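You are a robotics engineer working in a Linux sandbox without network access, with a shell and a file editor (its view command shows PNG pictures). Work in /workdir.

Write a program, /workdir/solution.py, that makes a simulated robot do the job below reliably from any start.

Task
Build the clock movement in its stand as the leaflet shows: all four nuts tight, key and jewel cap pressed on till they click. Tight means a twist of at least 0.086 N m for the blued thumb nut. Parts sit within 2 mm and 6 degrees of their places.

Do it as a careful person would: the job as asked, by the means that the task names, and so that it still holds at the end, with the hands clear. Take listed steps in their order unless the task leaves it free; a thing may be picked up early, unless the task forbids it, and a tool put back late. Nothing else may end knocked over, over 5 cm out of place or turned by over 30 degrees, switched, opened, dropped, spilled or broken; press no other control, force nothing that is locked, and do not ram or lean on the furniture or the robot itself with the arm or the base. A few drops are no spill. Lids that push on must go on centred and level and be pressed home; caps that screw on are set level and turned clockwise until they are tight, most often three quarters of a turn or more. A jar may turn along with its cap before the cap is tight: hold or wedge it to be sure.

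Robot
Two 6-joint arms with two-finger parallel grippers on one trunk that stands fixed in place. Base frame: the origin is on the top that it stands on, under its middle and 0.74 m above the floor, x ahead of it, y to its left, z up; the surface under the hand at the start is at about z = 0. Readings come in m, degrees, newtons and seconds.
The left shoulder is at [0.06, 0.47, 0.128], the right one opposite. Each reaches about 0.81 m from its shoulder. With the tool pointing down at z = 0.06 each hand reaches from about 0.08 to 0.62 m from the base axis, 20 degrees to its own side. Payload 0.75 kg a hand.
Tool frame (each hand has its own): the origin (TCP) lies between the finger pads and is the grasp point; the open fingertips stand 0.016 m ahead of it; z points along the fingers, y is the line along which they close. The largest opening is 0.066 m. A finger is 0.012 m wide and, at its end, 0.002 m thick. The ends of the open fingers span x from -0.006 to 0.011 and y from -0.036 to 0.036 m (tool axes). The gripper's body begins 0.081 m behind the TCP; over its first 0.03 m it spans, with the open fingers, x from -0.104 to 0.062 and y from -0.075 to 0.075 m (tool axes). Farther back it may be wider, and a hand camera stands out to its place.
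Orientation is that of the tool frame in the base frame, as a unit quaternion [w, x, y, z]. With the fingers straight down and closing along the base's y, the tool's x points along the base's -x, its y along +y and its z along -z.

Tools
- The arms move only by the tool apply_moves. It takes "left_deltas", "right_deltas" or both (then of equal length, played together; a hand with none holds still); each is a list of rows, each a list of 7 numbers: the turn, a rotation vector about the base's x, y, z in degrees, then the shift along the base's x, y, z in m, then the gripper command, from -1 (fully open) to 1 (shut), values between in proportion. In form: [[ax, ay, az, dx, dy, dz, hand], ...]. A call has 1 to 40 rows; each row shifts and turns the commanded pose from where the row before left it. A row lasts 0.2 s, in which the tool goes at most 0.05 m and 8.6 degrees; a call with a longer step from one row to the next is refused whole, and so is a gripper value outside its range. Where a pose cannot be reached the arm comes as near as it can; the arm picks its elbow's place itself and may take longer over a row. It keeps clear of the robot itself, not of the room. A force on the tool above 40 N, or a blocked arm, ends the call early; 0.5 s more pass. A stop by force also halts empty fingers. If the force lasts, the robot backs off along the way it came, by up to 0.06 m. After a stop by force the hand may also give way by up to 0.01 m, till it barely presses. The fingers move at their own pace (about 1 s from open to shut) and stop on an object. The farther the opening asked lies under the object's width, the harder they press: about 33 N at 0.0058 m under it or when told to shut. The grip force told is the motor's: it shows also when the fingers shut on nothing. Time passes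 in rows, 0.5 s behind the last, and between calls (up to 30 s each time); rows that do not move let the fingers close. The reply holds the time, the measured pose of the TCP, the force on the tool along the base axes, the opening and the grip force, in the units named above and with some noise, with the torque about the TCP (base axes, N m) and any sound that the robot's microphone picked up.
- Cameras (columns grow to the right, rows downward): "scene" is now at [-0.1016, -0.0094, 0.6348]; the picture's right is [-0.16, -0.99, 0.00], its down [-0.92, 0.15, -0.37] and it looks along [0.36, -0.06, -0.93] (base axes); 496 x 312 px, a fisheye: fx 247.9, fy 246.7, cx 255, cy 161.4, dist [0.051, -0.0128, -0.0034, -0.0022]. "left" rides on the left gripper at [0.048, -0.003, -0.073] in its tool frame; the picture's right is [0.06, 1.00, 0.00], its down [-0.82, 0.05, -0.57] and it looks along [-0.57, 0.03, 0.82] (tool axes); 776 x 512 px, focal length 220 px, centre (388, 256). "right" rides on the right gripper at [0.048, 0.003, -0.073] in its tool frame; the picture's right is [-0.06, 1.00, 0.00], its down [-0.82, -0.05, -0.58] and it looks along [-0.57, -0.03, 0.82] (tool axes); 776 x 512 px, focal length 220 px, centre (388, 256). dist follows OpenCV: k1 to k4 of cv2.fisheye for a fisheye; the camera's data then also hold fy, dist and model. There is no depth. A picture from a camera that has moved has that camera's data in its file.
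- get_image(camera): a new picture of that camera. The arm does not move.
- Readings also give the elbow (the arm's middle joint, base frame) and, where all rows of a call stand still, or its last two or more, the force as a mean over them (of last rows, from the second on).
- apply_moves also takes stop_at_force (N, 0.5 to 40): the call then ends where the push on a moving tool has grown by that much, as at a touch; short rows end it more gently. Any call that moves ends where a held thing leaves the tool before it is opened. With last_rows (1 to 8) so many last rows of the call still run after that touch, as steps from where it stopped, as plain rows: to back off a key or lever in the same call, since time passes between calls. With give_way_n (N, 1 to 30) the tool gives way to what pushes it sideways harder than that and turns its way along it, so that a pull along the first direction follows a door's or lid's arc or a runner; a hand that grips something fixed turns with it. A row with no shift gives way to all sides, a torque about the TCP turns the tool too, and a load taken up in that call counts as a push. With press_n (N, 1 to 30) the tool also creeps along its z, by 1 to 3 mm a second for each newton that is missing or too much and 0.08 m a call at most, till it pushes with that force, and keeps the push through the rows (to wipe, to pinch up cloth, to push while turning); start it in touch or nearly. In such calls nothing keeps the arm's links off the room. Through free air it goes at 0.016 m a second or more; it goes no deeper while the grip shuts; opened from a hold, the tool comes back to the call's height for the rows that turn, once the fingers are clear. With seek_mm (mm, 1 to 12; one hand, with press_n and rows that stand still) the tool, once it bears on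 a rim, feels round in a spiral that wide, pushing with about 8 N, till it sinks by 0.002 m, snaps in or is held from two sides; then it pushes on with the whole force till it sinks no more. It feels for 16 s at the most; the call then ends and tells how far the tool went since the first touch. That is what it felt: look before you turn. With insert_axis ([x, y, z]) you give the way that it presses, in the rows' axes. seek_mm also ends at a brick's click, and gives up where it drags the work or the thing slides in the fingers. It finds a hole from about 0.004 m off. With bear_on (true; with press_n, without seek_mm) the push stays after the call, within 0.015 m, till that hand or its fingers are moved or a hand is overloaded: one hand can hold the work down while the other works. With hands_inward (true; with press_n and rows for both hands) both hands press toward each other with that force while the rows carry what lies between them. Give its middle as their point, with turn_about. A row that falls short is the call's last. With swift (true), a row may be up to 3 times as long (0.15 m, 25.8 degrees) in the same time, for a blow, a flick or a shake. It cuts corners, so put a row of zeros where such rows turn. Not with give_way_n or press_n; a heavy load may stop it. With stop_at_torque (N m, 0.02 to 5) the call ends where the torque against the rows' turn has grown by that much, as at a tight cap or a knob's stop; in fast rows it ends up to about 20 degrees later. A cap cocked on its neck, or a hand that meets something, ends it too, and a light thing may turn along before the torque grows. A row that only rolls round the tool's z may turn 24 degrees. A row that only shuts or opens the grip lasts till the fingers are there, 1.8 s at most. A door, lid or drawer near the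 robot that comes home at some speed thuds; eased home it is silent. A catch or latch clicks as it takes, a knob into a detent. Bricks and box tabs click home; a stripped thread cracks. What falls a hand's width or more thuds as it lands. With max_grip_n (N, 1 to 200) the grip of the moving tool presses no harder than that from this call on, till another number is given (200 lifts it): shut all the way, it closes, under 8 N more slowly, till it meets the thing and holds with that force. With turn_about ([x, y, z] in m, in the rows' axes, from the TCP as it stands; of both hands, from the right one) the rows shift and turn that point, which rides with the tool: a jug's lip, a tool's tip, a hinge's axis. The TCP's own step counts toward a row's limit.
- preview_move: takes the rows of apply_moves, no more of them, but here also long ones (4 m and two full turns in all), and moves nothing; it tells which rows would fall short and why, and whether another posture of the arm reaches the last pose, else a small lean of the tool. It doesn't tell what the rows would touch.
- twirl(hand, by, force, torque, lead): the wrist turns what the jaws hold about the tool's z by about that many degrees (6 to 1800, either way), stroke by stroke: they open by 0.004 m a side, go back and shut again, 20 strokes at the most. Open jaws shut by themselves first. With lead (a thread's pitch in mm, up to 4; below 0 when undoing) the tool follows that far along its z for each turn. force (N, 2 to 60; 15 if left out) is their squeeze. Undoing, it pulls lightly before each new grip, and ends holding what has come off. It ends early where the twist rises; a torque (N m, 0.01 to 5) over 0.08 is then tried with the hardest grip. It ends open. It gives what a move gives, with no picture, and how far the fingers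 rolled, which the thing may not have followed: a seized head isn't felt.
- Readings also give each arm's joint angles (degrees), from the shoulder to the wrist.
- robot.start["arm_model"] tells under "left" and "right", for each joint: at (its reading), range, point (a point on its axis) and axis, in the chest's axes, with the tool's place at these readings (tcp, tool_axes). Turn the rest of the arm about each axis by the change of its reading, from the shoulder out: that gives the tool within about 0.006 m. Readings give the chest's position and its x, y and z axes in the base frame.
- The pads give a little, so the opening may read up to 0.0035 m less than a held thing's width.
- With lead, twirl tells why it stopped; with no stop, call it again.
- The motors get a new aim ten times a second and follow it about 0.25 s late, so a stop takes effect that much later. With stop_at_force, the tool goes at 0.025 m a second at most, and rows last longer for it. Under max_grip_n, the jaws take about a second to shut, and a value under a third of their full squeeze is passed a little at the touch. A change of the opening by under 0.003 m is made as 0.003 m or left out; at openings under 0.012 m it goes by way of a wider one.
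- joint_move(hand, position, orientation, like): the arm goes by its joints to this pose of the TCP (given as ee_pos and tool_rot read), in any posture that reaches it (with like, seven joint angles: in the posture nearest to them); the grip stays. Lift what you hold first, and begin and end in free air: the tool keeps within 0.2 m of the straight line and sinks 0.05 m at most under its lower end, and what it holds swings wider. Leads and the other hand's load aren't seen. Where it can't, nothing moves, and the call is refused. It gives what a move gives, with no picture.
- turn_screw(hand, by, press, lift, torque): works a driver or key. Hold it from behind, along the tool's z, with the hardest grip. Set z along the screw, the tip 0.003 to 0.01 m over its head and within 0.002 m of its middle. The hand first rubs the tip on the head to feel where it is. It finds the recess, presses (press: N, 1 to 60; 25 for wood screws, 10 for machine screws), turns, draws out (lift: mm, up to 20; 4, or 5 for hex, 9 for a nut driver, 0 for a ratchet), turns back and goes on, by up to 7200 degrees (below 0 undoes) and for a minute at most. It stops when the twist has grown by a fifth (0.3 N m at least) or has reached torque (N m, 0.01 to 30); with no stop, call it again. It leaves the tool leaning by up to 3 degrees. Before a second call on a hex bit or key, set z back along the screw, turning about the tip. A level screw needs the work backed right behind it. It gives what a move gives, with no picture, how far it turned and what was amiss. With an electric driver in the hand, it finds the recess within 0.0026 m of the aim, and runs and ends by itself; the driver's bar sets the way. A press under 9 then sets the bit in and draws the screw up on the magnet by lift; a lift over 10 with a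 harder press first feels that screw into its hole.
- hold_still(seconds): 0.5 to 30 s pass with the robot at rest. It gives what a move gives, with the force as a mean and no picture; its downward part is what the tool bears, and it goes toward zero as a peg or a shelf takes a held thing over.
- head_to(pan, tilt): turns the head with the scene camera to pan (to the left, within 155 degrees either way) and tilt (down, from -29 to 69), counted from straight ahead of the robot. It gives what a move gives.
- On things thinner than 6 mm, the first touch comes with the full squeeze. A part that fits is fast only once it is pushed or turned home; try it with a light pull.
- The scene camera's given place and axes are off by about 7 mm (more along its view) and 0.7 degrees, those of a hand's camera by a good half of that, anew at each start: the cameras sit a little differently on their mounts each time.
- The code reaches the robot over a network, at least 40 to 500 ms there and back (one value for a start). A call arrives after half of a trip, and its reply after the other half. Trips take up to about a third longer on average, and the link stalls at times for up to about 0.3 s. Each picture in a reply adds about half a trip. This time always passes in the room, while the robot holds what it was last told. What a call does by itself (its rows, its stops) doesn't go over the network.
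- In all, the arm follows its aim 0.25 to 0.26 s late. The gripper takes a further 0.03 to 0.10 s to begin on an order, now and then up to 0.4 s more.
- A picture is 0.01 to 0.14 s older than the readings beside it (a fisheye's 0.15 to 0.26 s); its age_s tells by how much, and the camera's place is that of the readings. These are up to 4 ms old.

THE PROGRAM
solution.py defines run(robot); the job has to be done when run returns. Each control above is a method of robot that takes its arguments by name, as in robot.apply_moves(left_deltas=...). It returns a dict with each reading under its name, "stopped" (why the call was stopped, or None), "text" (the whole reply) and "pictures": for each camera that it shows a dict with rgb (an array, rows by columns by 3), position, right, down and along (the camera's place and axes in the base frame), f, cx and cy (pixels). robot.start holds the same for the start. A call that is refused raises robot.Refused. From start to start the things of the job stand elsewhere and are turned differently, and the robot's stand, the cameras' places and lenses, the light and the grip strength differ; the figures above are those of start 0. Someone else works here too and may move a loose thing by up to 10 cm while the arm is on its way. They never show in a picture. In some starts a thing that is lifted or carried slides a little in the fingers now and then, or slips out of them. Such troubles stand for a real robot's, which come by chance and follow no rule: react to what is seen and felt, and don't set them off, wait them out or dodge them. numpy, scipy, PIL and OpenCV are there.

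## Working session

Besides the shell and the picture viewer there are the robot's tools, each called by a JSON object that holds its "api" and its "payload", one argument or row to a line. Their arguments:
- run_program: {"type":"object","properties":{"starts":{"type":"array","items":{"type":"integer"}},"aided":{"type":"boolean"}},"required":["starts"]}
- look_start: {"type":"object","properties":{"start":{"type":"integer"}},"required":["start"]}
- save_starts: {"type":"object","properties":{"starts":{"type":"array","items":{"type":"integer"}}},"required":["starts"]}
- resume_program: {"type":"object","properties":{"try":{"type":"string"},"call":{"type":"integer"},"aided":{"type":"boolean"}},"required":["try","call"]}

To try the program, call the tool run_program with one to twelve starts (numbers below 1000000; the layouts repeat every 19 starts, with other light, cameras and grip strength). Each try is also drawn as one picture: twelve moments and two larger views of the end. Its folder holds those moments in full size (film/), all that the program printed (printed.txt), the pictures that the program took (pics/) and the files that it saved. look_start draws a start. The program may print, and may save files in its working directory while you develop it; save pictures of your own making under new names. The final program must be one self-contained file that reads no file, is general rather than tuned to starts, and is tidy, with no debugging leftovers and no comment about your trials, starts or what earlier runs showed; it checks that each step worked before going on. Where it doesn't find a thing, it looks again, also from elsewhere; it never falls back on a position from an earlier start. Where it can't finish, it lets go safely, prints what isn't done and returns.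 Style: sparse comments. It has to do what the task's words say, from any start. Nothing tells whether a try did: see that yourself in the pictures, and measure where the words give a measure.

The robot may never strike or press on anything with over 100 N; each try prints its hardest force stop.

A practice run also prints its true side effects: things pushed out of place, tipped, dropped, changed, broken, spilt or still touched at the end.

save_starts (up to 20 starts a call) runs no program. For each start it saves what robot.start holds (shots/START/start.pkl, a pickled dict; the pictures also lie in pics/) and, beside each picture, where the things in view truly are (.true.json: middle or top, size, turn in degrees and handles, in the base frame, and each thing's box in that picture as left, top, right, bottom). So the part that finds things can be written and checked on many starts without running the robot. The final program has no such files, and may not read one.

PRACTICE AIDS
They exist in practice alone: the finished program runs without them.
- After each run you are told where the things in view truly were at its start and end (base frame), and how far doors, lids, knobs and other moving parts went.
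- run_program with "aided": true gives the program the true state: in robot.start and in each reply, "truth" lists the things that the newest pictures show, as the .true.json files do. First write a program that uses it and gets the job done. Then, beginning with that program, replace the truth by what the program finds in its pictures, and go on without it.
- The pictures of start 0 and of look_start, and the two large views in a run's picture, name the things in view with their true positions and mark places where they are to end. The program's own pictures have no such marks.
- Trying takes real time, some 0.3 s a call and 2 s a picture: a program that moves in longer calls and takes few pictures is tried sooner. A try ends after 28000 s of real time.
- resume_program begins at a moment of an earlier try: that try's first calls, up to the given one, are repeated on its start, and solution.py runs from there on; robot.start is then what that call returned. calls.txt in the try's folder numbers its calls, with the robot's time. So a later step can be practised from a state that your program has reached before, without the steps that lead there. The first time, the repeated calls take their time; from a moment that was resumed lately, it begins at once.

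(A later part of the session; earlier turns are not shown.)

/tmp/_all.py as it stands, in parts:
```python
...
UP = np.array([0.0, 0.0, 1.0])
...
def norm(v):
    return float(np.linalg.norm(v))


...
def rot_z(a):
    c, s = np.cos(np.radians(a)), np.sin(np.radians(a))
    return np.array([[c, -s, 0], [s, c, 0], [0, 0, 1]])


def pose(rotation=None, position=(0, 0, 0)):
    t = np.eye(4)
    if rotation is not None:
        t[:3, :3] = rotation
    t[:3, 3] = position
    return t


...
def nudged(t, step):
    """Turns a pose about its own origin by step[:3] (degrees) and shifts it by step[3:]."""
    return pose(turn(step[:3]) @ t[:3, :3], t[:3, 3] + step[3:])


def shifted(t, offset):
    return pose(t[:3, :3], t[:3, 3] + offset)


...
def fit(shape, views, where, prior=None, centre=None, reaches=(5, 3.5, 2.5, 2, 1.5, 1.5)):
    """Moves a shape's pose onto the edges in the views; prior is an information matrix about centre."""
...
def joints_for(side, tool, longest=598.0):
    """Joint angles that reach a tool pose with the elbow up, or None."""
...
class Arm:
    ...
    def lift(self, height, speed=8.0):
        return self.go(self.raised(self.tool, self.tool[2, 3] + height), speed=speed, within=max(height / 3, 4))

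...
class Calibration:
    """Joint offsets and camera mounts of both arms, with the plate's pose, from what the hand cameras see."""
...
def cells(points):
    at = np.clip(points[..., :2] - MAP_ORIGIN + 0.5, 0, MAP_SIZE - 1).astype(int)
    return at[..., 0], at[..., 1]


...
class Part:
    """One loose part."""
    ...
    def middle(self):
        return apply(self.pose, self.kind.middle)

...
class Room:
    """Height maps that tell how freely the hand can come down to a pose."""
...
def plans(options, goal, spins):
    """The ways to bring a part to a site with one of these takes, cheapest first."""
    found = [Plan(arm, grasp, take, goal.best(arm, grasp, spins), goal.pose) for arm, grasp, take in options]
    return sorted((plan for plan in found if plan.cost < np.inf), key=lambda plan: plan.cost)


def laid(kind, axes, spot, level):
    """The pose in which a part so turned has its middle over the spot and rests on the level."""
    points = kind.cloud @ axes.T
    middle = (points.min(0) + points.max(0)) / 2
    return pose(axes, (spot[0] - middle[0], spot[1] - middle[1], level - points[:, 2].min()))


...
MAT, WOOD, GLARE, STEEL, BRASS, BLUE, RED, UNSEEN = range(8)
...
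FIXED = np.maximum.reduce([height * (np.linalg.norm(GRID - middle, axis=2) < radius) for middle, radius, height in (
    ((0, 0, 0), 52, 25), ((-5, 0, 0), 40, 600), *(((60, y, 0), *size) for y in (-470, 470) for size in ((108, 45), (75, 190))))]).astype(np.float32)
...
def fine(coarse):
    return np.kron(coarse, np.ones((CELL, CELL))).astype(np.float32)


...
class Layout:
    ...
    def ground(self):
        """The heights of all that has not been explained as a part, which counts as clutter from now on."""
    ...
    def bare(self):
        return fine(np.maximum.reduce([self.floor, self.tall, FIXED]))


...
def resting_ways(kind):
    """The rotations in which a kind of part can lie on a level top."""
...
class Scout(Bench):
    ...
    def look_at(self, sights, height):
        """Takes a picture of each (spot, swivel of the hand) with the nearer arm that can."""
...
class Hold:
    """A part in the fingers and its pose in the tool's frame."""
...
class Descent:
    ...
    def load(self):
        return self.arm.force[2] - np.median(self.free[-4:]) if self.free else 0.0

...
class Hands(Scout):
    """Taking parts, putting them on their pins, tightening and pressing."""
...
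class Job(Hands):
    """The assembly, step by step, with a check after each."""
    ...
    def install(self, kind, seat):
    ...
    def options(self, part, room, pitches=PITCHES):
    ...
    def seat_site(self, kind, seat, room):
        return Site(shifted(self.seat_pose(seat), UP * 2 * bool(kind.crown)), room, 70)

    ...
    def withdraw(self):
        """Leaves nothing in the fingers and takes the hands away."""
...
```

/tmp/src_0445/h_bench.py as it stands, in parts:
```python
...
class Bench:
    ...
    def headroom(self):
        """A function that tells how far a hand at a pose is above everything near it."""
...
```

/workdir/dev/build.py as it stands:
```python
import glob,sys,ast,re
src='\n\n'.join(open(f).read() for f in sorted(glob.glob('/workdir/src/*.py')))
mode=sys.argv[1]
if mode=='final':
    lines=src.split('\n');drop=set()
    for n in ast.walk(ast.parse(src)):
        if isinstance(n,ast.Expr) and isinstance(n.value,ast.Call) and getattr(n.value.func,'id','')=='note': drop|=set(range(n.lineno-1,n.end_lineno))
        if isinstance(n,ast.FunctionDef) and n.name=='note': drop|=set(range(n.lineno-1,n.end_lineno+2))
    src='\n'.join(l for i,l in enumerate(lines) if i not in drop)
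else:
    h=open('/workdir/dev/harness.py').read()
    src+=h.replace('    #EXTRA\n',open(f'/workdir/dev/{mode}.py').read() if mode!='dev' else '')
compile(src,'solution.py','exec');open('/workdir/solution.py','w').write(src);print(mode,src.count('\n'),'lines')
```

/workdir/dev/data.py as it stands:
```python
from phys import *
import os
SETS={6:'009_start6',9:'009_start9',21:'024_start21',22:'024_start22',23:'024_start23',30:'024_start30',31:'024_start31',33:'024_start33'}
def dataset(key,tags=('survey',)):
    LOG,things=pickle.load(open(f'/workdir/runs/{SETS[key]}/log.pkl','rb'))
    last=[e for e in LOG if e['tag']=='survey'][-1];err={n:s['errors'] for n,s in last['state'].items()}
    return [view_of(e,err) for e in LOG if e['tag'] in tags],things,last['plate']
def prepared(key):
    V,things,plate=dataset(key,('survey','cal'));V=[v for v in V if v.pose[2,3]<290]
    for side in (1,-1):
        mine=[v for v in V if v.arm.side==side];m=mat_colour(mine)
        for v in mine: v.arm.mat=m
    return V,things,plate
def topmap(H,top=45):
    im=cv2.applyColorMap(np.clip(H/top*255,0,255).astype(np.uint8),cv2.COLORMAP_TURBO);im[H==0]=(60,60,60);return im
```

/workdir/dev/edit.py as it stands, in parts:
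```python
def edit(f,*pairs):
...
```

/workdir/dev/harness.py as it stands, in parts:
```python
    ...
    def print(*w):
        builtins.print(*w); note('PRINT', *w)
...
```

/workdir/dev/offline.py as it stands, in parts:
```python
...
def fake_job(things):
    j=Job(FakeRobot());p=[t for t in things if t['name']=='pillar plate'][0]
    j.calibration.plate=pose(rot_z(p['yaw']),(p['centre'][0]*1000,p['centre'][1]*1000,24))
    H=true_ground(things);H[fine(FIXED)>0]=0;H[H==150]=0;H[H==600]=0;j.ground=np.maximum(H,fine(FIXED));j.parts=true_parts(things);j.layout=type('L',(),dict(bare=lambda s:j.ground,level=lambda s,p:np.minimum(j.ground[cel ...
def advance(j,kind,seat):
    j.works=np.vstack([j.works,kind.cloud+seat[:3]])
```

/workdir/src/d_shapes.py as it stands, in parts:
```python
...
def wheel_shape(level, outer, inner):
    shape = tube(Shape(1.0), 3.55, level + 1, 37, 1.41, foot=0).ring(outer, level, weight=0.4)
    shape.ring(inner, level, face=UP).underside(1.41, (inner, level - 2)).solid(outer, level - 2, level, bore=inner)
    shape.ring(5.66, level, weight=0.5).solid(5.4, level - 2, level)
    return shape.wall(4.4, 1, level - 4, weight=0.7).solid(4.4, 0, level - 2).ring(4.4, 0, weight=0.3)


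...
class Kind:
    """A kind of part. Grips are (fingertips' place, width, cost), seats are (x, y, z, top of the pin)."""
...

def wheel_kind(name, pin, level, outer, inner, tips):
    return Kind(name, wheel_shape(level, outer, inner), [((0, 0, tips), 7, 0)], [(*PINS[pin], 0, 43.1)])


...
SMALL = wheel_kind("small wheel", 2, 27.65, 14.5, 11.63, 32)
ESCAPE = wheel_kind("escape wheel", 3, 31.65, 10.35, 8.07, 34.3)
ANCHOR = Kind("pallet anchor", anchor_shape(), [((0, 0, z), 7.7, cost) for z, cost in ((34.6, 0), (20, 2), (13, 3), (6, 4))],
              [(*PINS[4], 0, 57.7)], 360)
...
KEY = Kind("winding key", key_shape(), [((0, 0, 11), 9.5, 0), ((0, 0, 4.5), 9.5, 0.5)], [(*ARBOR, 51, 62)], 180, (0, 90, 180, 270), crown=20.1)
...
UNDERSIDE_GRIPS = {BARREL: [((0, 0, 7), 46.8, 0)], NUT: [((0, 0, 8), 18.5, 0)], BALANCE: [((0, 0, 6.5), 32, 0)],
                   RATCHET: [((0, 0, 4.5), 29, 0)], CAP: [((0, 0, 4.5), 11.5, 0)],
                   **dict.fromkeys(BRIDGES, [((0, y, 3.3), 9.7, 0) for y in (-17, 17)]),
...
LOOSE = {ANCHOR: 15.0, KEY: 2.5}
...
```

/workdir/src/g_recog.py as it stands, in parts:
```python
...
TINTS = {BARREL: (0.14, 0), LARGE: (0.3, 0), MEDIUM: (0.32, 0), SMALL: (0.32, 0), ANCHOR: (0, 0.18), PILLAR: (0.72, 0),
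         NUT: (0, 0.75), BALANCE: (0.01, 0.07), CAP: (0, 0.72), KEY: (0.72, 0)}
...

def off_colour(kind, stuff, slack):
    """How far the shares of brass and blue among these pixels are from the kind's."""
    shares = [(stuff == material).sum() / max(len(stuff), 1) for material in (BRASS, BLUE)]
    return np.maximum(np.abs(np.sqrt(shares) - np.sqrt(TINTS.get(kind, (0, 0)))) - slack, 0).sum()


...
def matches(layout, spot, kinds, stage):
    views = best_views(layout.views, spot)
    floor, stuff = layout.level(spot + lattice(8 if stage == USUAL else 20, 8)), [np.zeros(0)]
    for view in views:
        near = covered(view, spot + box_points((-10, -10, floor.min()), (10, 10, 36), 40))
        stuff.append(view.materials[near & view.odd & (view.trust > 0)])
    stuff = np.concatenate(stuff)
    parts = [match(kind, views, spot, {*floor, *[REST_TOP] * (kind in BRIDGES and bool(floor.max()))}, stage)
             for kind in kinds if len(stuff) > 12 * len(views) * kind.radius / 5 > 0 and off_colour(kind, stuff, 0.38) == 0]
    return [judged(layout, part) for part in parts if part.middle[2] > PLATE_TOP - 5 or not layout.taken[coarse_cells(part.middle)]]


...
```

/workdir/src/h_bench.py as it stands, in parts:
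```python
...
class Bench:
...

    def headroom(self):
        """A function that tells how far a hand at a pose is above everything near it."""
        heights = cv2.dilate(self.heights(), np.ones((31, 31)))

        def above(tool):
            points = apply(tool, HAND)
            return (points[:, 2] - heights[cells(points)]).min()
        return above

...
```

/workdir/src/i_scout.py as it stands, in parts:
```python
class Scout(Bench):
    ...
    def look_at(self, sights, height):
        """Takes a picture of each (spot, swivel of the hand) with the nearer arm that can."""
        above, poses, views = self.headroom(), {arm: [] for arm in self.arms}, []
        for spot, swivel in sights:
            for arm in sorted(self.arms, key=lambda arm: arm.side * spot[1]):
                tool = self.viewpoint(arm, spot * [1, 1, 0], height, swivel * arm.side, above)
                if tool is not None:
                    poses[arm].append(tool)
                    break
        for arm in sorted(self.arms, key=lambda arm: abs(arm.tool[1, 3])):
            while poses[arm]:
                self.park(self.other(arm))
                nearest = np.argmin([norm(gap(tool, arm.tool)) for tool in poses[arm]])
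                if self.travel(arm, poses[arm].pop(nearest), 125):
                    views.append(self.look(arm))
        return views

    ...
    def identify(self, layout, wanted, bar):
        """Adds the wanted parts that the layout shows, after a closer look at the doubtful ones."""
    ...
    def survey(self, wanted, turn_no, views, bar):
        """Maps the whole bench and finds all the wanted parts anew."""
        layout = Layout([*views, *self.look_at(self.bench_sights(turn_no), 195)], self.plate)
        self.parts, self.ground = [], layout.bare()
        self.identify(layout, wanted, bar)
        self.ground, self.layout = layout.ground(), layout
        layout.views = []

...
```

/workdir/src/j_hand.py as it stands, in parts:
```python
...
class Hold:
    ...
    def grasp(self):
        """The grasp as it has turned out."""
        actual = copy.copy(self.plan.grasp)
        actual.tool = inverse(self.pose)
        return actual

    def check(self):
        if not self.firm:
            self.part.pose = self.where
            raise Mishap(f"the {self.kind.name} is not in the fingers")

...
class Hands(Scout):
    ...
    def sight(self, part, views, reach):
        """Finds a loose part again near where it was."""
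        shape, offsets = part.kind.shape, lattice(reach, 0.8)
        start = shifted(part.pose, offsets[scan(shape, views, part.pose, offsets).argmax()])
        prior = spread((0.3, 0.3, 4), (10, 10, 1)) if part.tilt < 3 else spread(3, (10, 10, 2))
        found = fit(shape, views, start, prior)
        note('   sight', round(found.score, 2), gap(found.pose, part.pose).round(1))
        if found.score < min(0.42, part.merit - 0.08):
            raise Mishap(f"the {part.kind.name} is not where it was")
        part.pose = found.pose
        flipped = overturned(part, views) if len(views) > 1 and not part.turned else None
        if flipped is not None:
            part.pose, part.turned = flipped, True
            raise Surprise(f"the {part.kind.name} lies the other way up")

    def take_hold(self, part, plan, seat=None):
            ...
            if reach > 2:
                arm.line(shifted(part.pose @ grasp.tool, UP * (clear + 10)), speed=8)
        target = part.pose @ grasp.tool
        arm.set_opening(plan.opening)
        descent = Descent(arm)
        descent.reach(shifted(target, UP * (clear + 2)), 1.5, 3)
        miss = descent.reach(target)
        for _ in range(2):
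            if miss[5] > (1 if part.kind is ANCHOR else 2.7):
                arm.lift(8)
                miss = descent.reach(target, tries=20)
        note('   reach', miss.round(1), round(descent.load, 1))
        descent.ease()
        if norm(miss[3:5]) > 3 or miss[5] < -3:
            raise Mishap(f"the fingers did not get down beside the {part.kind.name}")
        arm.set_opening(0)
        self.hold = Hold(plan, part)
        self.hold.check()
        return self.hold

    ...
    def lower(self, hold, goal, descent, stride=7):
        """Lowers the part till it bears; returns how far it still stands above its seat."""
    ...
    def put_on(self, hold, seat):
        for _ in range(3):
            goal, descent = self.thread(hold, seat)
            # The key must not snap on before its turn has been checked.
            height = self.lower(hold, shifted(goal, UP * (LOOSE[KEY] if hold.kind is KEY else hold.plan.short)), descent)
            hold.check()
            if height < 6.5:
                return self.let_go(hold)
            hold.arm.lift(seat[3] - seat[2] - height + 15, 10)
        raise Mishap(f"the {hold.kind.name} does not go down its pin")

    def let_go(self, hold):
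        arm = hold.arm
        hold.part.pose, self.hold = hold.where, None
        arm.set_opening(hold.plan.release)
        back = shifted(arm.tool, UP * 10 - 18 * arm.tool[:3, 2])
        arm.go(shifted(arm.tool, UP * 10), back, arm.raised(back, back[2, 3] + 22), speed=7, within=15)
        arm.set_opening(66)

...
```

View /workdir/v/a.png

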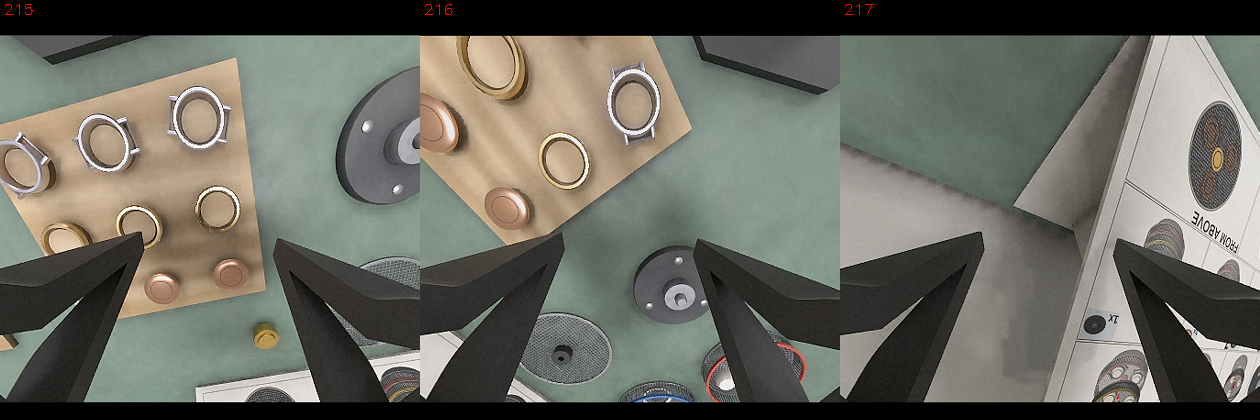

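```bash
cd /workdir/dev; python - <<'E'
from edit import edit
edit('h_bench.py',('''    def headroom(self):
        """A function that tells how far a hand at a pose is above everything near it."""
        heights = cv2.dilate(self.heights(), np.ones((31, 31)))
''','''    def headroom(self, more=0):
        """A function that tells how far a hand at a pose is above everything near it."""
        heights = cv2.dilate(np.maximum(self.heights(), more), np.ones((31, 31)))
'''))
edit('i_scout.py',("""        above, poses, views = self.headroom(), {arm: [] for arm in self.arms}, []
""","""        # A leaflet is open at its ends, so it reaches farther than it hides the mat.
        above = self.headroom(cv2.dilate(fine(self.layout.tall), np.ones((1, 281))) if self.layout else 0)
        poses, views = {arm: [] for arm in self.arms}, []
"""),
("""        self.parts, self.ground = [], layout.bare()
        self.identify(layout, wanted, bar)
        self.ground, self.layout = layout.ground(), layout
        layout.views = []""","""        self.parts, self.ground, self.layout = [], layout.bare(), layout
        self.identify(layout, wanted, bar)
        self.ground = layout.ground()
        layout.views = []"""))
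edit('j_hand.py',("""        if found.score < min(0.42, part.merit - 0.08):
""","""        if min(found.score, fit(shape, views[-1:], found.pose, prior, reaches=(1.5,)).score + 0.1) < min(0.42, part.merit - 0.08):
"""),
("miss[5] > (1 if part.kind is ANCHOR else 2.7)","miss[5] > (1 if grasp.point[2] > 34 else 2.7)"),
("or miss[5] < -3:","or miss[5] < (-3 if part.tilt < 30 else -4.5):"),
("""            height = self.lower(hold, shifted(goal, UP * (LOOSE[KEY] if hold.kind is KEY else hold.plan.short)), descent)
            hold.check()
            if height < 6.5:
                return self.let_go(hold)
            hold.arm.lift(seat[3] - seat[2] - height + 15, 10)""","""            short = LOOSE[KEY] if hold.kind is KEY else hold.plan.short
            height = self.lower(hold, shifted(goal, UP * short), descent)
            depth = seat[3] - seat[2] - short - height
            hold.check()
            if height < 6.5 or hold.kind is ANCHOR and depth > 9:
                return self.let_go(hold)
            hold.arm.lift(depth + 15, 10)"""))
edit('d_shapes.py',("""def wheel_kind(name, pin, level, outer, inner, tips):
    return Kind(name, wheel_shape(level, outer, inner), [((0, 0, tips), 7, 0)], [""","""def wheel_kind(name, pin, level, outer, inner, tips, *grips):
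    return Kind(name, wheel_shape(level, outer, inner), [((0, 0, tips), 7, 0), *grips], ["""),
("10.35, 8.07, 34.3)","10.35, 8.07, 34.3, ((0, 0, 27), 21, 1))"),
("RATCHET: [((0, 0, 4.5), 29, 0)]","RATCHET: [((0, 0, 3.5), 29, 0)]"))
edit('g_recog.py',("""def off_colour(kind, stuff, slack):
    \"\"\"How far the shares of brass and blue among these pixels are from the kind's.\"\"\"
    shares = [(stuff == material).sum() / max(len(stuff), 1) for material in (BRASS, BLUE)]
    return np.maximum(np.abs(np.sqrt(shares) - np.sqrt(TINTS.get(kind, (0, 0)))) - slack, 0).sum()""",
"""def off_colour(kind, stuff, slack, alone=True):
    \"\"\"How far the shares of brass and blue among these pixels are from the kind's; unless alone, only a lack counts.\"\"\"
    shares = [(stuff == material).sum() / max(len(stuff), 1) for material in (BRASS, BLUE)]
    lack = np.sqrt(TINTS.get(kind, (0, 0))) - np.sqrt(shares)
    return np.maximum((np.abs(lack) if alone else lack) - slack, 0).sum()"""),
("and off_colour(kind, stuff, 0.38) == 0]","and off_colour(kind, stuff, 0.38, len(kinds) > 1) == 0]"))
E
cat /tmp/bench1.txt; cat dev/offline.py 2>/dev/null | head -10; head -10 offline.py; cat /tmp/p1.py >/dev/null; cd ..; OMP_NUM_THREADS=1 timeout 500 python - <<'E'
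import sys;sys.path.insert(0,'/workdir/dev')
from offline import *
from data import SETS
for n in list(SETS):
    j=fake_job(dataset(n)[1])
    for k,seat in j.todo:
        if k is ESCAPE: break
        advance(j,k,seat)
    part=[p for p in j.parts if p.kind is ESCAPE]
    if not part: continue
    part=part[0];room=Room(j.heights(part));ps=plans(j.options(part,room),j.seat_site(ESCAPE,seat,room),ESCAPE.spins)
    print(n,part.middle.round(),[(p.grasp.point[2],p.grasp.pitch,round(p.cost,1)) for z in (34.3,27) for p in [q for q in ps if q.grasp.point[2]==z][:1]])
E
```

```text
from data import *
class FakeRobot:
    def __init__(s): s.start=pickle.load(open('/workdir/shots/0/start.pkl','rb'))
def all_things(n):
    import json
    T={}
    for c in('scene','left','right'):
        d=json.load(open(f'/workdir/shots/{n}/pics/000_{c}.true.json'))
        for x in d if isinstance(d,list) else d['things']: T[(x['name'],*np.round(np.array(x['centre'])*100))]=x
    return list(T.values())
6 [437. 308.  19.] [(np.float64(34.3), 10, np.float64(2.2)), (np.float64(27.0), 20, np.float64(1.9))]
9 [210. 262.  19.] [(np.float64(34.3), 32, np.float64(5.5)), (np.float64(27.0), 32, np.float64(4.3))]
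21 [290. 201.  27.] [(np.float64(34.3), 10, np.float64(2.2)), (np.float64(27.0), 20, np.float64(1.9))]
22 [373. 366.  19.] [(np.float64(34.3), 10, np.float64(2.2)), (np.float64(27.0), 20, np.float64(1.9))]
23 [342. 149.  27.] [(np.float64(34.3), 32, np.float64(5.8)), (np.float64(27.0), 32, np.float64(4.0))]
30 [484. 117.  19.] [(np.float64(34.3), 10, np.float64(2.4)), (np.float64(27.0), 20, np.float64(1.8))]
31 [355.  58.  19.] [(np.float64(34.3), 20, np.float64(3.2)), (np.float64(27.0), 20, np.float64(2.3))]
33 [395. 250.  27.] [(np.float64(34.3), 10, np.float64(2.2)), (np.float64(27.0), 20, np.float64(1.9))]
```

```bash
cd /workdir; cat > dev/smoke.py <<'E'
"""kinematic smoke test of the control code with perception stubbed"""
from offline import *
from data import SETS
import load,traceback
rng=np.random.default_rng(int(sys.argv[1]))
class Kin(FakeRobot):
    Refused=KeyError
    def __init__(s):
        super().__init__();s.r={k:v for k,v in s.start.items() if k!='pictures'};s.n=0
    def apply_moves(s,**k):
        s.n+=1
        for name,side in (('right',1),('left',-1)):
            rows=k.get(name+'_deltas')
            if not rows: continue
            assert len(rows)<=40
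            w,x,y,z=s.r[name+'_tool_rot'];T=pose(Rotation.from_quat([x,y,z,w]).as_matrix(),np.array(s.r[name+'_ee_pos'])*1000)
            for r in rows:
                assert np.isfinite(r).all() and norm(r[3:6])<=.05 and norm(r[:3])<=24,r
                T=nudged(T,np.r_[r[:3],np.array(r[3:6])*1000])
            x,y,z,w=Rotation.from_matrix(T[:3,:3]).as_quat();q=joints_for(side,T,620)
            s.r.update({name+'_tool_rot':[w,x,y,z],name+'_ee_pos':T[:3,3]/1000,name+'_width':max((1-r[6])*.033,.045*(rng.random()>.03)*(r[6]==1)),name+'_torque':[0,0,.3*(rng.random()>.5)]})
            if q is not None: s.r[name+'_joint angles']=np.insert(q,2,0)
        s.r['heard']='click'*(rng.random()<.1)
        return s.r
import offline;offline.FakeRobot=Kin
n=list(SETS)[rng.integers(len(SETS))];j=fake_job(dataset(n)[1]);j.layout.tall=0*FIXED
V=type('V',(),dict(without=lambda s,p:s))()
Job.look=lambda s,a:V;Job.sight=lambda *a:None;Job.learn_from=lambda s,v:s.plate;Hold.follow=lambda s,v:s.check();Job.calibrate=lambda s:[];Job.find_all=lambda s,*a,**k:None
Calibration.commit=lambda *a:None
def search(s,wanted,near):
    s.look_at([(near,0)],185);k=wanted[0];ways=resting_ways(k);spot=np.array([rng.uniform(150,350),rng.choice([-1,1])*rng.uniform(170,300),0])
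    s.parts.append(Part(k,laid(k,rot_z(rng.uniform(0,360))@ways[rng.integers(len(ways))],spot,s.ground[cells(spot)])))
Job.search=search
Job.inspect=lambda s,arm,kind,seat,highest=17:None if rng.random()<.15 else (rng.choice([0,0,.5,3.]),np.float64(rng.choice([0,0,1,5,70.])*bool(kind.period)))
load.note=lambda *a:None
for f in (Job.bring,Hands.thread): f.__globals__['note']=lambda *a:None
for kind,seat in list(j.todo):
    if not any(p.kind is kind for p in j.parts): search(j,[kind],np.array([200,200,0.]))
    try: j.install(kind,seat)
    except Unfinished as e: print('UNFINISHED',e);j.withdraw();j.hold=None
    advance(j,kind,seat)
j.withdraw();print('done',j.robot.n,j.flaws)
E
cd dev; for s in 1 2; do (OMP_NUM_THREADS=1 timeout 400 python -u smoke.py $s 2>&1 | tail -12 | cut -c1-160) & done; wait; cat /tmp/bench1.txt
```

```text
Trying again: the large wheel is not in the fingers.
Trying again: the large wheel is not in the fingers.
Trying again: the escape wheel is not in the fingers.
Trying again: the pallet anchor is not in the fingers.
Trying again: the straight bridge is not in the fingers.
Trying again: the thumb nut is not in the fingers.
Trying again: the thumb nut is not in the fingers.
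Trying again: the ratchet wheel is not in the fingers.
Trying again: the winding key is not in the fingers.
done 756 []
Trying again: the spring barrel is not in the fingers.
Trying again: the pallet anchor is not in the fingers.
Trying again: the pillar is not in the fingers.
Trying again: the pillar is not in the fingers.
Trying again: the cross bridge is not in the fingers.
Trying again: the straight bridge is not in the fingers.
Trying again: the thumb nut is not in the fingers.
Trying again: the thumb nut is not in the fingers.
Trying again: the ratchet wheel is not in the fingers.
done 790 []
```

```bash
cd /workdir; python dev/build.py dev
```

```text
dev 2526 lines
```

{"api": "run_program", "payload": {
  "starts": [97,98,99,106,107,109],
  "aided": true
}}

```text
start 97: the program ran to its end; ended at 3193 s after 2075 calls; force stops 0; side effects: none; picture: runs/037_start97/film.png
truly, at the start (base frame, m): spring barrel middle [0.174, 0.022, 0.01], turned 125.0 degrees; large clock wheel middle [0.443, 0.325, 0.019], turned -13.0 degrees; medium clock wheel middle [0.133, 0.112, 0.019], turned 26.0 degrees; small clock wheel middle [0.111, 0.326, 0.019], turned 47.0 degrees; escape wheel middle [0.29, 0.201, 0.027], turned 177.0 degrees; pallet anchor middle [0.215, 0.263, 0.027], turned -10.0 degrees; brass pillar middle [0.259, -0.141, 0.027], turned 41.0 degrees; brass pillar middle [0.49, -0.265, 0.019], turned -10.0 degrees; brass pillar middle [0.411, -0.282, 0.019], turned 38.0 degrees; brass pillar middle [0.205, -0.233, 0.019], turned 106.0 degrees; straight bridge middle [0.438, 0.036, 0.02], turned -97.0 degrees; cross bridge middle [0.426, -0.06, 0.021], turned -97.0 degrees; ratchet wheel middle [0.474, 0.223,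 0.004], turned -98.0 degrees; balance wheel middle [0.414, 0.11, 0.006], turned 30.0 degrees; blued thumb nut middle [0.376, -0.164, 0.006], turned 123.0 degrees; blued thumb nut middle [0.129, -0.226, 0.006], turned -113.0 degrees
truly, at the end (base frame, m): spring barrel middle [0.29, 0.05, 0.034], turned -159.0 degrees; large clock wheel middle [0.29, 0.022, 0.043], turned -68.0 degrees; medium clock wheel middle [0.29, -0.002, 0.043], turned 45.0 degrees; small clock wheel middle [0.29, -0.024, 0.043], turned 180.0 degrees; escape wheel middle [0.29, -0.043, 0.043], turned 163.0 degrees; pallet anchor middle [0.29, -0.058, 0.043], turned -90.0 degrees; brass pillar middle [0.257, -0.013, 0.043], turned 33.0 degrees; brass pillar middle [0.323, 0.05, 0.043], turned 50.0 degrees; brass pillar middle [0.323, -0.014, 0.043], turned 107.0 degrees; straight bridge middle [0.29, 0.05, 0.064], turned -90.0 degrees; cross bridge middle [0.29, -0.02, 0.064], turned -90.0 degrees; ratchet wheel middle [0.29, 0.05, 0.071], turned -174.0 degrees; balance wheel middle [0.29, -0.062, 0.071], turned 21.0 degrees; blued thumb nut middle [0.323, 0.05, 0.072], turned 107.0 degrees; blued thumb nut middle [0.257, -0.013, 0.072], turned -159.0 degrees; blued thumb nut middle [0.257, 0.05, 0.072], turned -78.0 degrees
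Trying again: the pallet anchor has turned in the fingers.
Trying again: the pallet anchor has turned in the fingers.
The movement is built.
real 2291 s 232 pics

start 98: the program ran to its end; ended at 4370 s after 2620 calls; force stops 1, the hardest at 45 N; side effects: none; picture: runs/037_start98/film.png
truly, at the start (base frame, m): spring barrel middle [0.136, 0.191, 0.01], turned -84.0 degrees; large clock wheel middle [0.055, 0.248, 0.019], turned -84.0 degrees; medium clock wheel middle [0.174, 0.061, 0.019], turned 3.0 degrees; small clock wheel middle [0.275, 0.121, 0.019], turned 65.0 degrees; escape wheel middle [0.373, 0.366, 0.019], turned -39.0 degrees; pallet anchor middle [0.454, 0.327, 0.019], turned -43.0 degrees; brass pillar middle [0.447, -0.16, 0.019], turned -51.0 degrees; brass pillar middle [0.341, -0.328, 0.027], turned 50.0 degrees; brass pillar middle [0.359, -0.084, 0.019], turned 150.0 degrees; straight bridge middle [0.43, 0.04, 0.02], turned -90.0 degrees; cross bridge middle [0.43, -0.057, 0.021], turned -90.0 degrees; ratchet wheel middle [0.395, 0.189, 0.012], turned 37.0 degrees; balance wheel middle [0.258, 0.278, 0.014], turned 120.0 degrees; blued thumb nut middle [0.202, -0.177, 0.006], turned 159.0 degrees; blued thumb nut middle [0.378, -0.164, 0.009], turned -76.0 degrees; blued thumb nut middle [0.193, -0.114, 0.006], turned 23.0 degrees
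truly, at the end (base frame, m): spring barrel middle [0.29, 0.049, 0.034], turned -172.0 degrees; large clock wheel middle [0.29, 0.021, 0.043], turned -68.0 degrees; medium clock wheel middle [0.29, -0.003, 0.043], turned -10.0 degrees; brass pillar middle [0.257, -0.014, 0.043], turned -37.0 degrees; brass pillar middle [0.257, 0.049, 0.043], turned 83.0 degrees; brass pillar middle [0.322, -0.014, 0.043], turned 173.0 degrees; brass pillar middle [0.323, 0.05, 0.043], turned 101.0 degrees; straight bridge middle [0.29, 0.05, 0.064], turned -90.0 degrees; cross bridge middle [0.289, -0.021, 0.064], turned -90.0 degrees; balance wheel middle [0.185, 0.199, 0.005], turned 80.0 degrees; blued thumb nut middle [0.257, -0.014, 0.072], turned 93.0 degrees; blued thumb nut middle [0.257, 0.05, 0.072], turned 22.0 degrees; blued thumb nut middle [0.323, 0.05, 0.072], turned 33.0 degrees; winding key middle [0.377, 0.249, 0.02], turned 53.0 degrees; jewel cap middle [0.448, -0.252, 0.004], turned 87.0 degrees; empty steel case middle [0.264, 0.438, 0.02], turned -60.0 degrees
Trying again: the spring barrel is not where it was.
Trying again: the pallet anchor is not on its pin.
Trying again: the pallet anchor is not in the fingers.
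Trying again: the balance wheel is not in the fingers.
Trying again: the balance wheel is not in the fingers.
Trying again: the balance wheel is not in the fingers.
Trying again: the balance wheel is not in the fingers.
Trying again: the balance wheel is not in the fingers.
Trying again: the balance wheel is not in the fingers.
Trying again: the balance wheel lies the other way up.
Trying again: the balance wheel lies the other way up.
Trying again: the balance wheel is not in the fingers.
Trying again: the balance wheel lies the other way up.
Trying again: the balance wheel is not in the fingers.
Trying again: the balance wheel lies the other way up.
Stopped: the balance wheel could not be fitted. Not done: balance wheel, ratchet wheel, jewel cap, winding key.
real 2972 s 399 pics

start 99: the program ran to its end; ended at 2628 s after 1785 calls; force stops 0; side effects: none; picture: runs/037_start99/film.png
truly, at the start (base frame, m): spring barrel middle [0.221, 0.199, 0.015], turned 135.0 degrees; large clock wheel middle [0.472, 0.069, 0.019], turned -140.0 degrees; medium clock wheel middle [0.481, 0.258, 0.019], turned -55.0 degrees; small clock wheel middle [0.156, 0.034, 0.019], turned -101.0 degrees; escape wheel middle [0.342, 0.149, 0.027], turned 26.0 degrees; pallet anchor middle [0.16, 0.101, 0.019], turned -69.0 degrees; brass pillar middle [0.43, -0.296, 0.019], turned 35.0 degrees; brass pillar middle [0.472, -0.37, 0.019], turned 29.0 degrees; straight bridge middle [0.439, -0.084, 0.02], turned -82.0 degrees; cross bridge middle [0.453, -0.179, 0.021], turned -82.0 degrees; ratchet wheel middle [0.136, -0.027, 0.004], turned -8.0 degrees; balance wheel middle [0.391, 0.089, 0.013], turned 91.0 degrees; blued thumb nut middle [0.361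, -0.186, 0.006], turned 173.0 degrees; winding key middle [0.469, 0.161, 0.005], turned -104.0 degrees; jewel cap middle [0.206, 0.011, 0.004], turned 89.0 degrees; wheel board middle [0.325, 0.122, 0.009], turned -90.0 degrees
truly, at the end (base frame, m): spring barrel middle [0.29, -0.05, 0.034], turned -107.0 degrees; large clock wheel middle [0.29, -0.078, 0.043], turned 175.0 degrees; pallet anchor middle [0.29, -0.158, 0.043], turned -88.0 degrees; brass pillar middle [0.323, -0.114, 0.043], turned 27.0 degrees; brass pillar middle [0.257, -0.05, 0.043], turned 46.0 degrees; brass pillar middle [0.323, -0.05, 0.043], turned 47.0 degrees; straight bridge middle [0.29, -0.051, 0.064], turned -90.0 degrees; cross bridge middle [0.289, -0.121, 0.064], turned -90.0 degrees; ratchet wheel middle [0.29, -0.05, 0.071], turned -84.0 degrees; balance wheel middle [0.29, -0.163, 0.071], turned 39.0 degrees; blued thumb nut middle [0.257, -0.05, 0.072], turned -40.0 degrees; blued thumb nut middle [0.323, -0.05, 0.072], turned 74.0 degrees; blued thumb nut middle [0.323, -0.114, 0.072], turned 26.0 degrees; winding key middle [0.29, -0.05, 0.091], turned 91.0 degrees; jewel cap middle [0.29, -0.163, 0.081], turned 61.0 degrees; empty steel case middle [0.264, 0.338, 0.02], turned -60.0 degrees
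The movement is built.
real 1884 s 198 pics

start 106: the program ran to its end; ended at 89 s after 48 calls; force stops 0; side effects: none; picture: runs/037_start106/film.png
truly, at the start (base frame, m): spring barrel middle [0.1, -0.129, 0.01], turned -41.0 degrees; large clock wheel middle [0.182, 0.001, 0.019], turned -118.0 degrees; medium clock wheel middle [0.382, 0.295, 0.027], turned 85.0 degrees; small clock wheel middle [0.374, 0.107, 0.019], turned 48.0 degrees; escape wheel middle [0.484, 0.117, 0.019], turned 174.0 degrees; brass pillar middle [0.421, -0.322, 0.019], turned -153.0 degrees; brass pillar middle [0.263, -0.376, 0.019], turned 61.0 degrees; brass pillar middle [0.106, -0.212, 0.019], turned 28.0 degrees; brass pillar middle [0.417, -0.235, 0.019], turned 37.0 degrees; straight bridge middle [0.43, 0.04, 0.02], turned -90.0 degrees; cross bridge middle [0.43, -0.057, 0.021], turned -90.0 degrees; ratchet wheel middle [0.227, 0.151, 0.01], turned 103.0 degrees; balance wheel middle [0.171, 0.2, 0.005], turned -115.0 degrees; blued thumb nut middle [0.407, -0.173, 0.006], turned -113.0 degrees; blued thumb nut middle [0.496, -0.24, 0.006], turned -171.0 degrees; blued thumb nut middle [0.357, -0.116, 0.006], turned -82.0 degrees
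truly, at the end (base frame, m): spring barrel middle [0.1, -0.129, 0.01], turned -41.0 degrees; large clock wheel middle [0.182, 0.001, 0.019], turned -118.0 degrees; medium clock wheel middle [0.382, 0.295, 0.027], turned 85.0 degrees; small clock wheel middle [0.374, 0.107, 0.019], turned 48.0 degrees; escape wheel middle [0.484, 0.117, 0.019], turned 174.0 degrees; pallet anchor middle [0.125, 0.255, 0.019], turned 89.0 degrees; brass pillar middle [0.421, -0.322, 0.019], turned -153.0 degrees; brass pillar middle [0.263, -0.376, 0.019], turned 61.0 degrees; brass pillar middle [0.106, -0.212, 0.019], turned 28.0 degrees; brass pillar middle [0.417, -0.235, 0.019], turned 37.0 degrees; straight bridge middle [0.43, 0.04, 0.02], turned -90.0 degrees; cross bridge middle [0.43, -0.057, 0.021], turned -90.0 degrees; ratchet wheel middle [0.227, 0.151, 0.01], turned 103.0 degrees; balance wheel middle [0.171, 0.2, 0.005], turned -115.0 degrees; blued thumb nut middle [0.407, -0.173, 0.006], turned -113.0 degrees; blued thumb nut middle [0.496, -0.24, 0.006], turned -171.0 degrees
Stopped: the plate was not found. Not done: spring barrel, large wheel, medium wheel, small wheel, escape wheel, pallet anchor, pillar, pillar, pillar, pillar, cross bridge, straight bridge, thumb nut, thumb nut, thumb nut, thumb nut, balance wheel, ratchet wheel, jewel cap, winding key.
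real 51 s 10 pics

start 107: the program ran to its end; ended at 97 s after 50 calls; force stops 0; side effects: none; picture: runs/037_start107/film.png
truly, at the start (base frame, m): spring barrel middle [0.099, 0.15, 0.01], turned -170.0 degrees; large clock wheel middle [0.438, 0.202, 0.019], turned 107.0 degrees; medium clock wheel middle [0.329, 0.234, 0.027], turned 66.0 degrees; small clock wheel middle [0.478, 0.298, 0.019], turned 81.0 degrees; escape wheel middle [0.355, 0.058, 0.019], turned -20.0 degrees; pallet anchor middle [0.294, 0.173, 0.027], turned -31.0 degrees; brass pillar middle [0.406, -0.34, 0.019], turned 61.0 degrees; brass pillar middle [0.337, -0.276, 0.019], turned 132.0 degrees; straight bridge middle [0.394, -0.003, 0.02], turned -89.0 degrees; cross bridge middle [0.397, -0.099, 0.021], turned -89.0 degrees; ratchet wheel middle [0.143, -0.035, 0.004], turned 169.0 degrees; balance wheel middle [0.059, 0.306, 0.005], turned 176.0 degrees; blued thumb nut middle [0.223, -0.345, 0.014], turned 54.0 degrees; blued thumb nut middle [0.32, -0.135, 0.006], turned -105.0 degrees; blued thumb nut middle [0.183, -0.339, 0.014], turned -175.0 degrees; blued thumb nut middle [0.073, -0.041, 0.006], turned -120.0 degrees
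truly, at the end (base frame, m): spring barrel middle [0.099, 0.15, 0.01], turned -170.0 degrees; large clock wheel middle [0.438, 0.202, 0.019], turned 107.0 degrees; medium clock wheel middle [0.329, 0.234, 0.027], turned 66.0 degrees; small clock wheel middle [0.478, 0.298, 0.019], turned 81.0 degrees; escape wheel middle [0.355, 0.058, 0.019], turned -20.0 degrees; pallet anchor middle [0.294, 0.173, 0.027], turned -31.0 degrees; brass pillar middle [0.406, -0.34, 0.019], turned 61.0 degrees; brass pillar middle [0.154, -0.171, 0.019], turned 44.0 degrees; brass pillar middle [0.337, -0.276, 0.019], turned 132.0 degrees; brass pillar middle [0.051, -0.094, 0.019], turned 146.0 degrees; straight bridge middle [0.394, -0.003, 0.02], turned -89.0 degrees; cross bridge middle [0.397, -0.099, 0.021], turned -89.0 degrees; ratchet wheel middle [0.143, -0.035, 0.004], turned 169.0 degrees; balance wheel middle [0.059, 0.306, 0.005], turned 176.0 degrees; blued thumb nut middle [0.223, -0.345, 0.014], turned 54.0 degrees; blued thumb nut middle [0.183, -0.339, 0.014], turned -175.0 degrees
Stopped: the plate was not found. Not done: spring barrel, large wheel, medium wheel, small wheel, escape wheel, pallet anchor, pillar, pillar, pillar, pillar, cross bridge, straight bridge, thumb nut, thumb nut, thumb nut, thumb nut, balance wheel, ratchet wheel, jewel cap, winding key.
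real 57 s 10 pics

start 109: the program ran to its end; ended at 2976 s after 2164 calls; force stops 0; side effects: none; picture: runs/037_start109/film.png
truly, at the start (base frame, m): spring barrel middle [0.17, 0.205, 0.01], turned 66.0 degrees; large clock wheel middle [0.519, 0.239, 0.019], turned -125.0 degrees; medium clock wheel middle [0.375, 0.364, 0.019], turned 73.0 degrees; small clock wheel middle [0.363, 0.143, 0.027], turned 47.0 degrees; escape wheel middle [0.395, 0.25, 0.027], turned 129.0 degrees; pallet anchor middle [0.261, 0.344, 0.005], turned -62.0 degrees; brass pillar middle [0.196, 0.126, 0.019], turned 86.0 degrees; brass pillar middle [0.231, -0.328, 0.019], turned -130.0 degrees; brass pillar middle [0.294, -0.408, 0.019], turned -85.0 degrees; brass pillar middle [0.445, -0.243, 0.019], turned -71.0 degrees; straight bridge middle [0.421, 0.006, 0.02], turned -86.0 degrees; cross bridge middle [0.427, -0.09, 0.021], turned -86.0 degrees; ratchet wheel middle [0.43, 0.076, 0.004], turned 109.0 degrees; balance wheel middle [0.475, 0.302, 0.005], turned 75.0 degrees; blued thumb nut middle [0.376, -0.254, 0.006], turned -82.0 degrees; blued thumb nut middle [0.194, -0.26, 0.006], turned -80.0 degrees
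truly, at the end (base frame, m): spring barrel middle [0.29, 0.051, 0.034], turned 22.0 degrees; large clock wheel middle [0.29, 0.022, 0.043], turned 174.0 degrees; medium clock wheel middle [0.29, -0.002, 0.043], turned 25.0 degrees; small clock wheel middle [0.29, -0.024, 0.043], turned 36.0 degrees; escape wheel middle [0.29, -0.043, 0.043], turned 54.0 degrees; pallet anchor middle [0.29, -0.058, 0.043], turned -91.0 degrees; brass pillar middle [0.257, 0.051, 0.043], turned 98.0 degrees; brass pillar middle [0.323, -0.013, 0.043], turned -112.0 degrees; brass pillar middle [0.257, -0.013, 0.043], turned -49.0 degrees; brass pillar middle [0.323, 0.05, 0.043], turned -96.0 degrees; straight bridge middle [0.291, 0.05, 0.064], turned -90.0 degrees; cross bridge middle [0.29, -0.02, 0.064], turned -90.0 degrees; ratchet wheel middle [0.29, 0.05, 0.071], turned 90.0 degrees; balance wheel middle [0.29, -0.062, 0.071], turned 15.0 degrees; blued thumb nut middle [0.257, -0.013, 0.072], turned -83.0 degrees; blued thumb nut middle [0.323, -0.013, 0.072], turned -103.0 degrees
The movement is built.
real 2258 s 251 pics
```

```bash
cd /workdir; ls; ls -d tries/037* runs/037* 2>/dev/null; wc -l src/*.py; cat /tmp/bench1.txt | tail -30
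```

```text
dev
pics
runs
shots
show.py
solution.py
src
start0
v
runs/037_start106
runs/037_start107
runs/037_start109
runs/037_start97
runs/037_start98
runs/037_start99
   104 src/a_geom.py
   297 src/b_vision.py
   190 src/c_arm.py
   166 src/d_shapes.py
   129 src/e_calib.py
   197 src/f_plan.py
   177 src/g_map.py
   209 src/g_recog.py
   180 src/h_bench.py
    86 src/i_scout.py
   407 src/j_hand.py
   318 src/k_job.py
  2460 total
spring barrel 5s .07 .43 .56 .61 .64 | BAD
large wheel 8s .44 .47 .52 .54 .61 | BAD 5_0:586 t48>131 [-7. -1.  2.] 0.53; 5_8:309 t132>48 [-1. -0.  1.] 0.7;
medium wheel 6s .39 .41 .47 .53 .55 .56 .64 | BAD
small wheel 10s .34 .48 | BAD
escape wheel 9s .42 .44 .52 .53 | BAD
pillar 6s .39 .42 .48 .60 | BAD
cross bridge 71s .23 .78 | BAD 4_2:156 t17>17 [ 2. 13.  2.] 0.72; 4_2:186 t17>17 [ 3. 13.  3.] 0.73;
straight bridge 13s .64 .67 .69 .70 .76 | BAD 5_13:421 t22>108 [  4. -27.   0.] 0.43; 4_7:203 t151>81 [ 26. -13.  -2.] 0.33;
thumb nut 2s .47 .53 .60 .63 .64 | BAD 5_8:192 t90>1 [-20.  -0.  -3.] 0.82; 4_1:227 t180>2 [ 0. -1. -2.] 0.71;
balance wheel 1s .81 | BAD 5_0:153 t180>0 [-5. -1.  1.] 0.79; 4_2:257 t180>1 [1. 5. 4.] 0.77; 5_10:135 t180>1 [ 1. -2.  0.] 0.63;
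ratchet wheel 8s .38 .40 .45 .48 .50 .52 | BAD 4_7:423 t20>119 [-21. -22.   8.] 0.42;
jewel cap 1s .58 | BAD 5_16:138 t180>1 [4. 1. 2.] 0.59;
winding key 11s .35 .50 .54 .55 .62 .65 .65 | BAD
54 of 67
```

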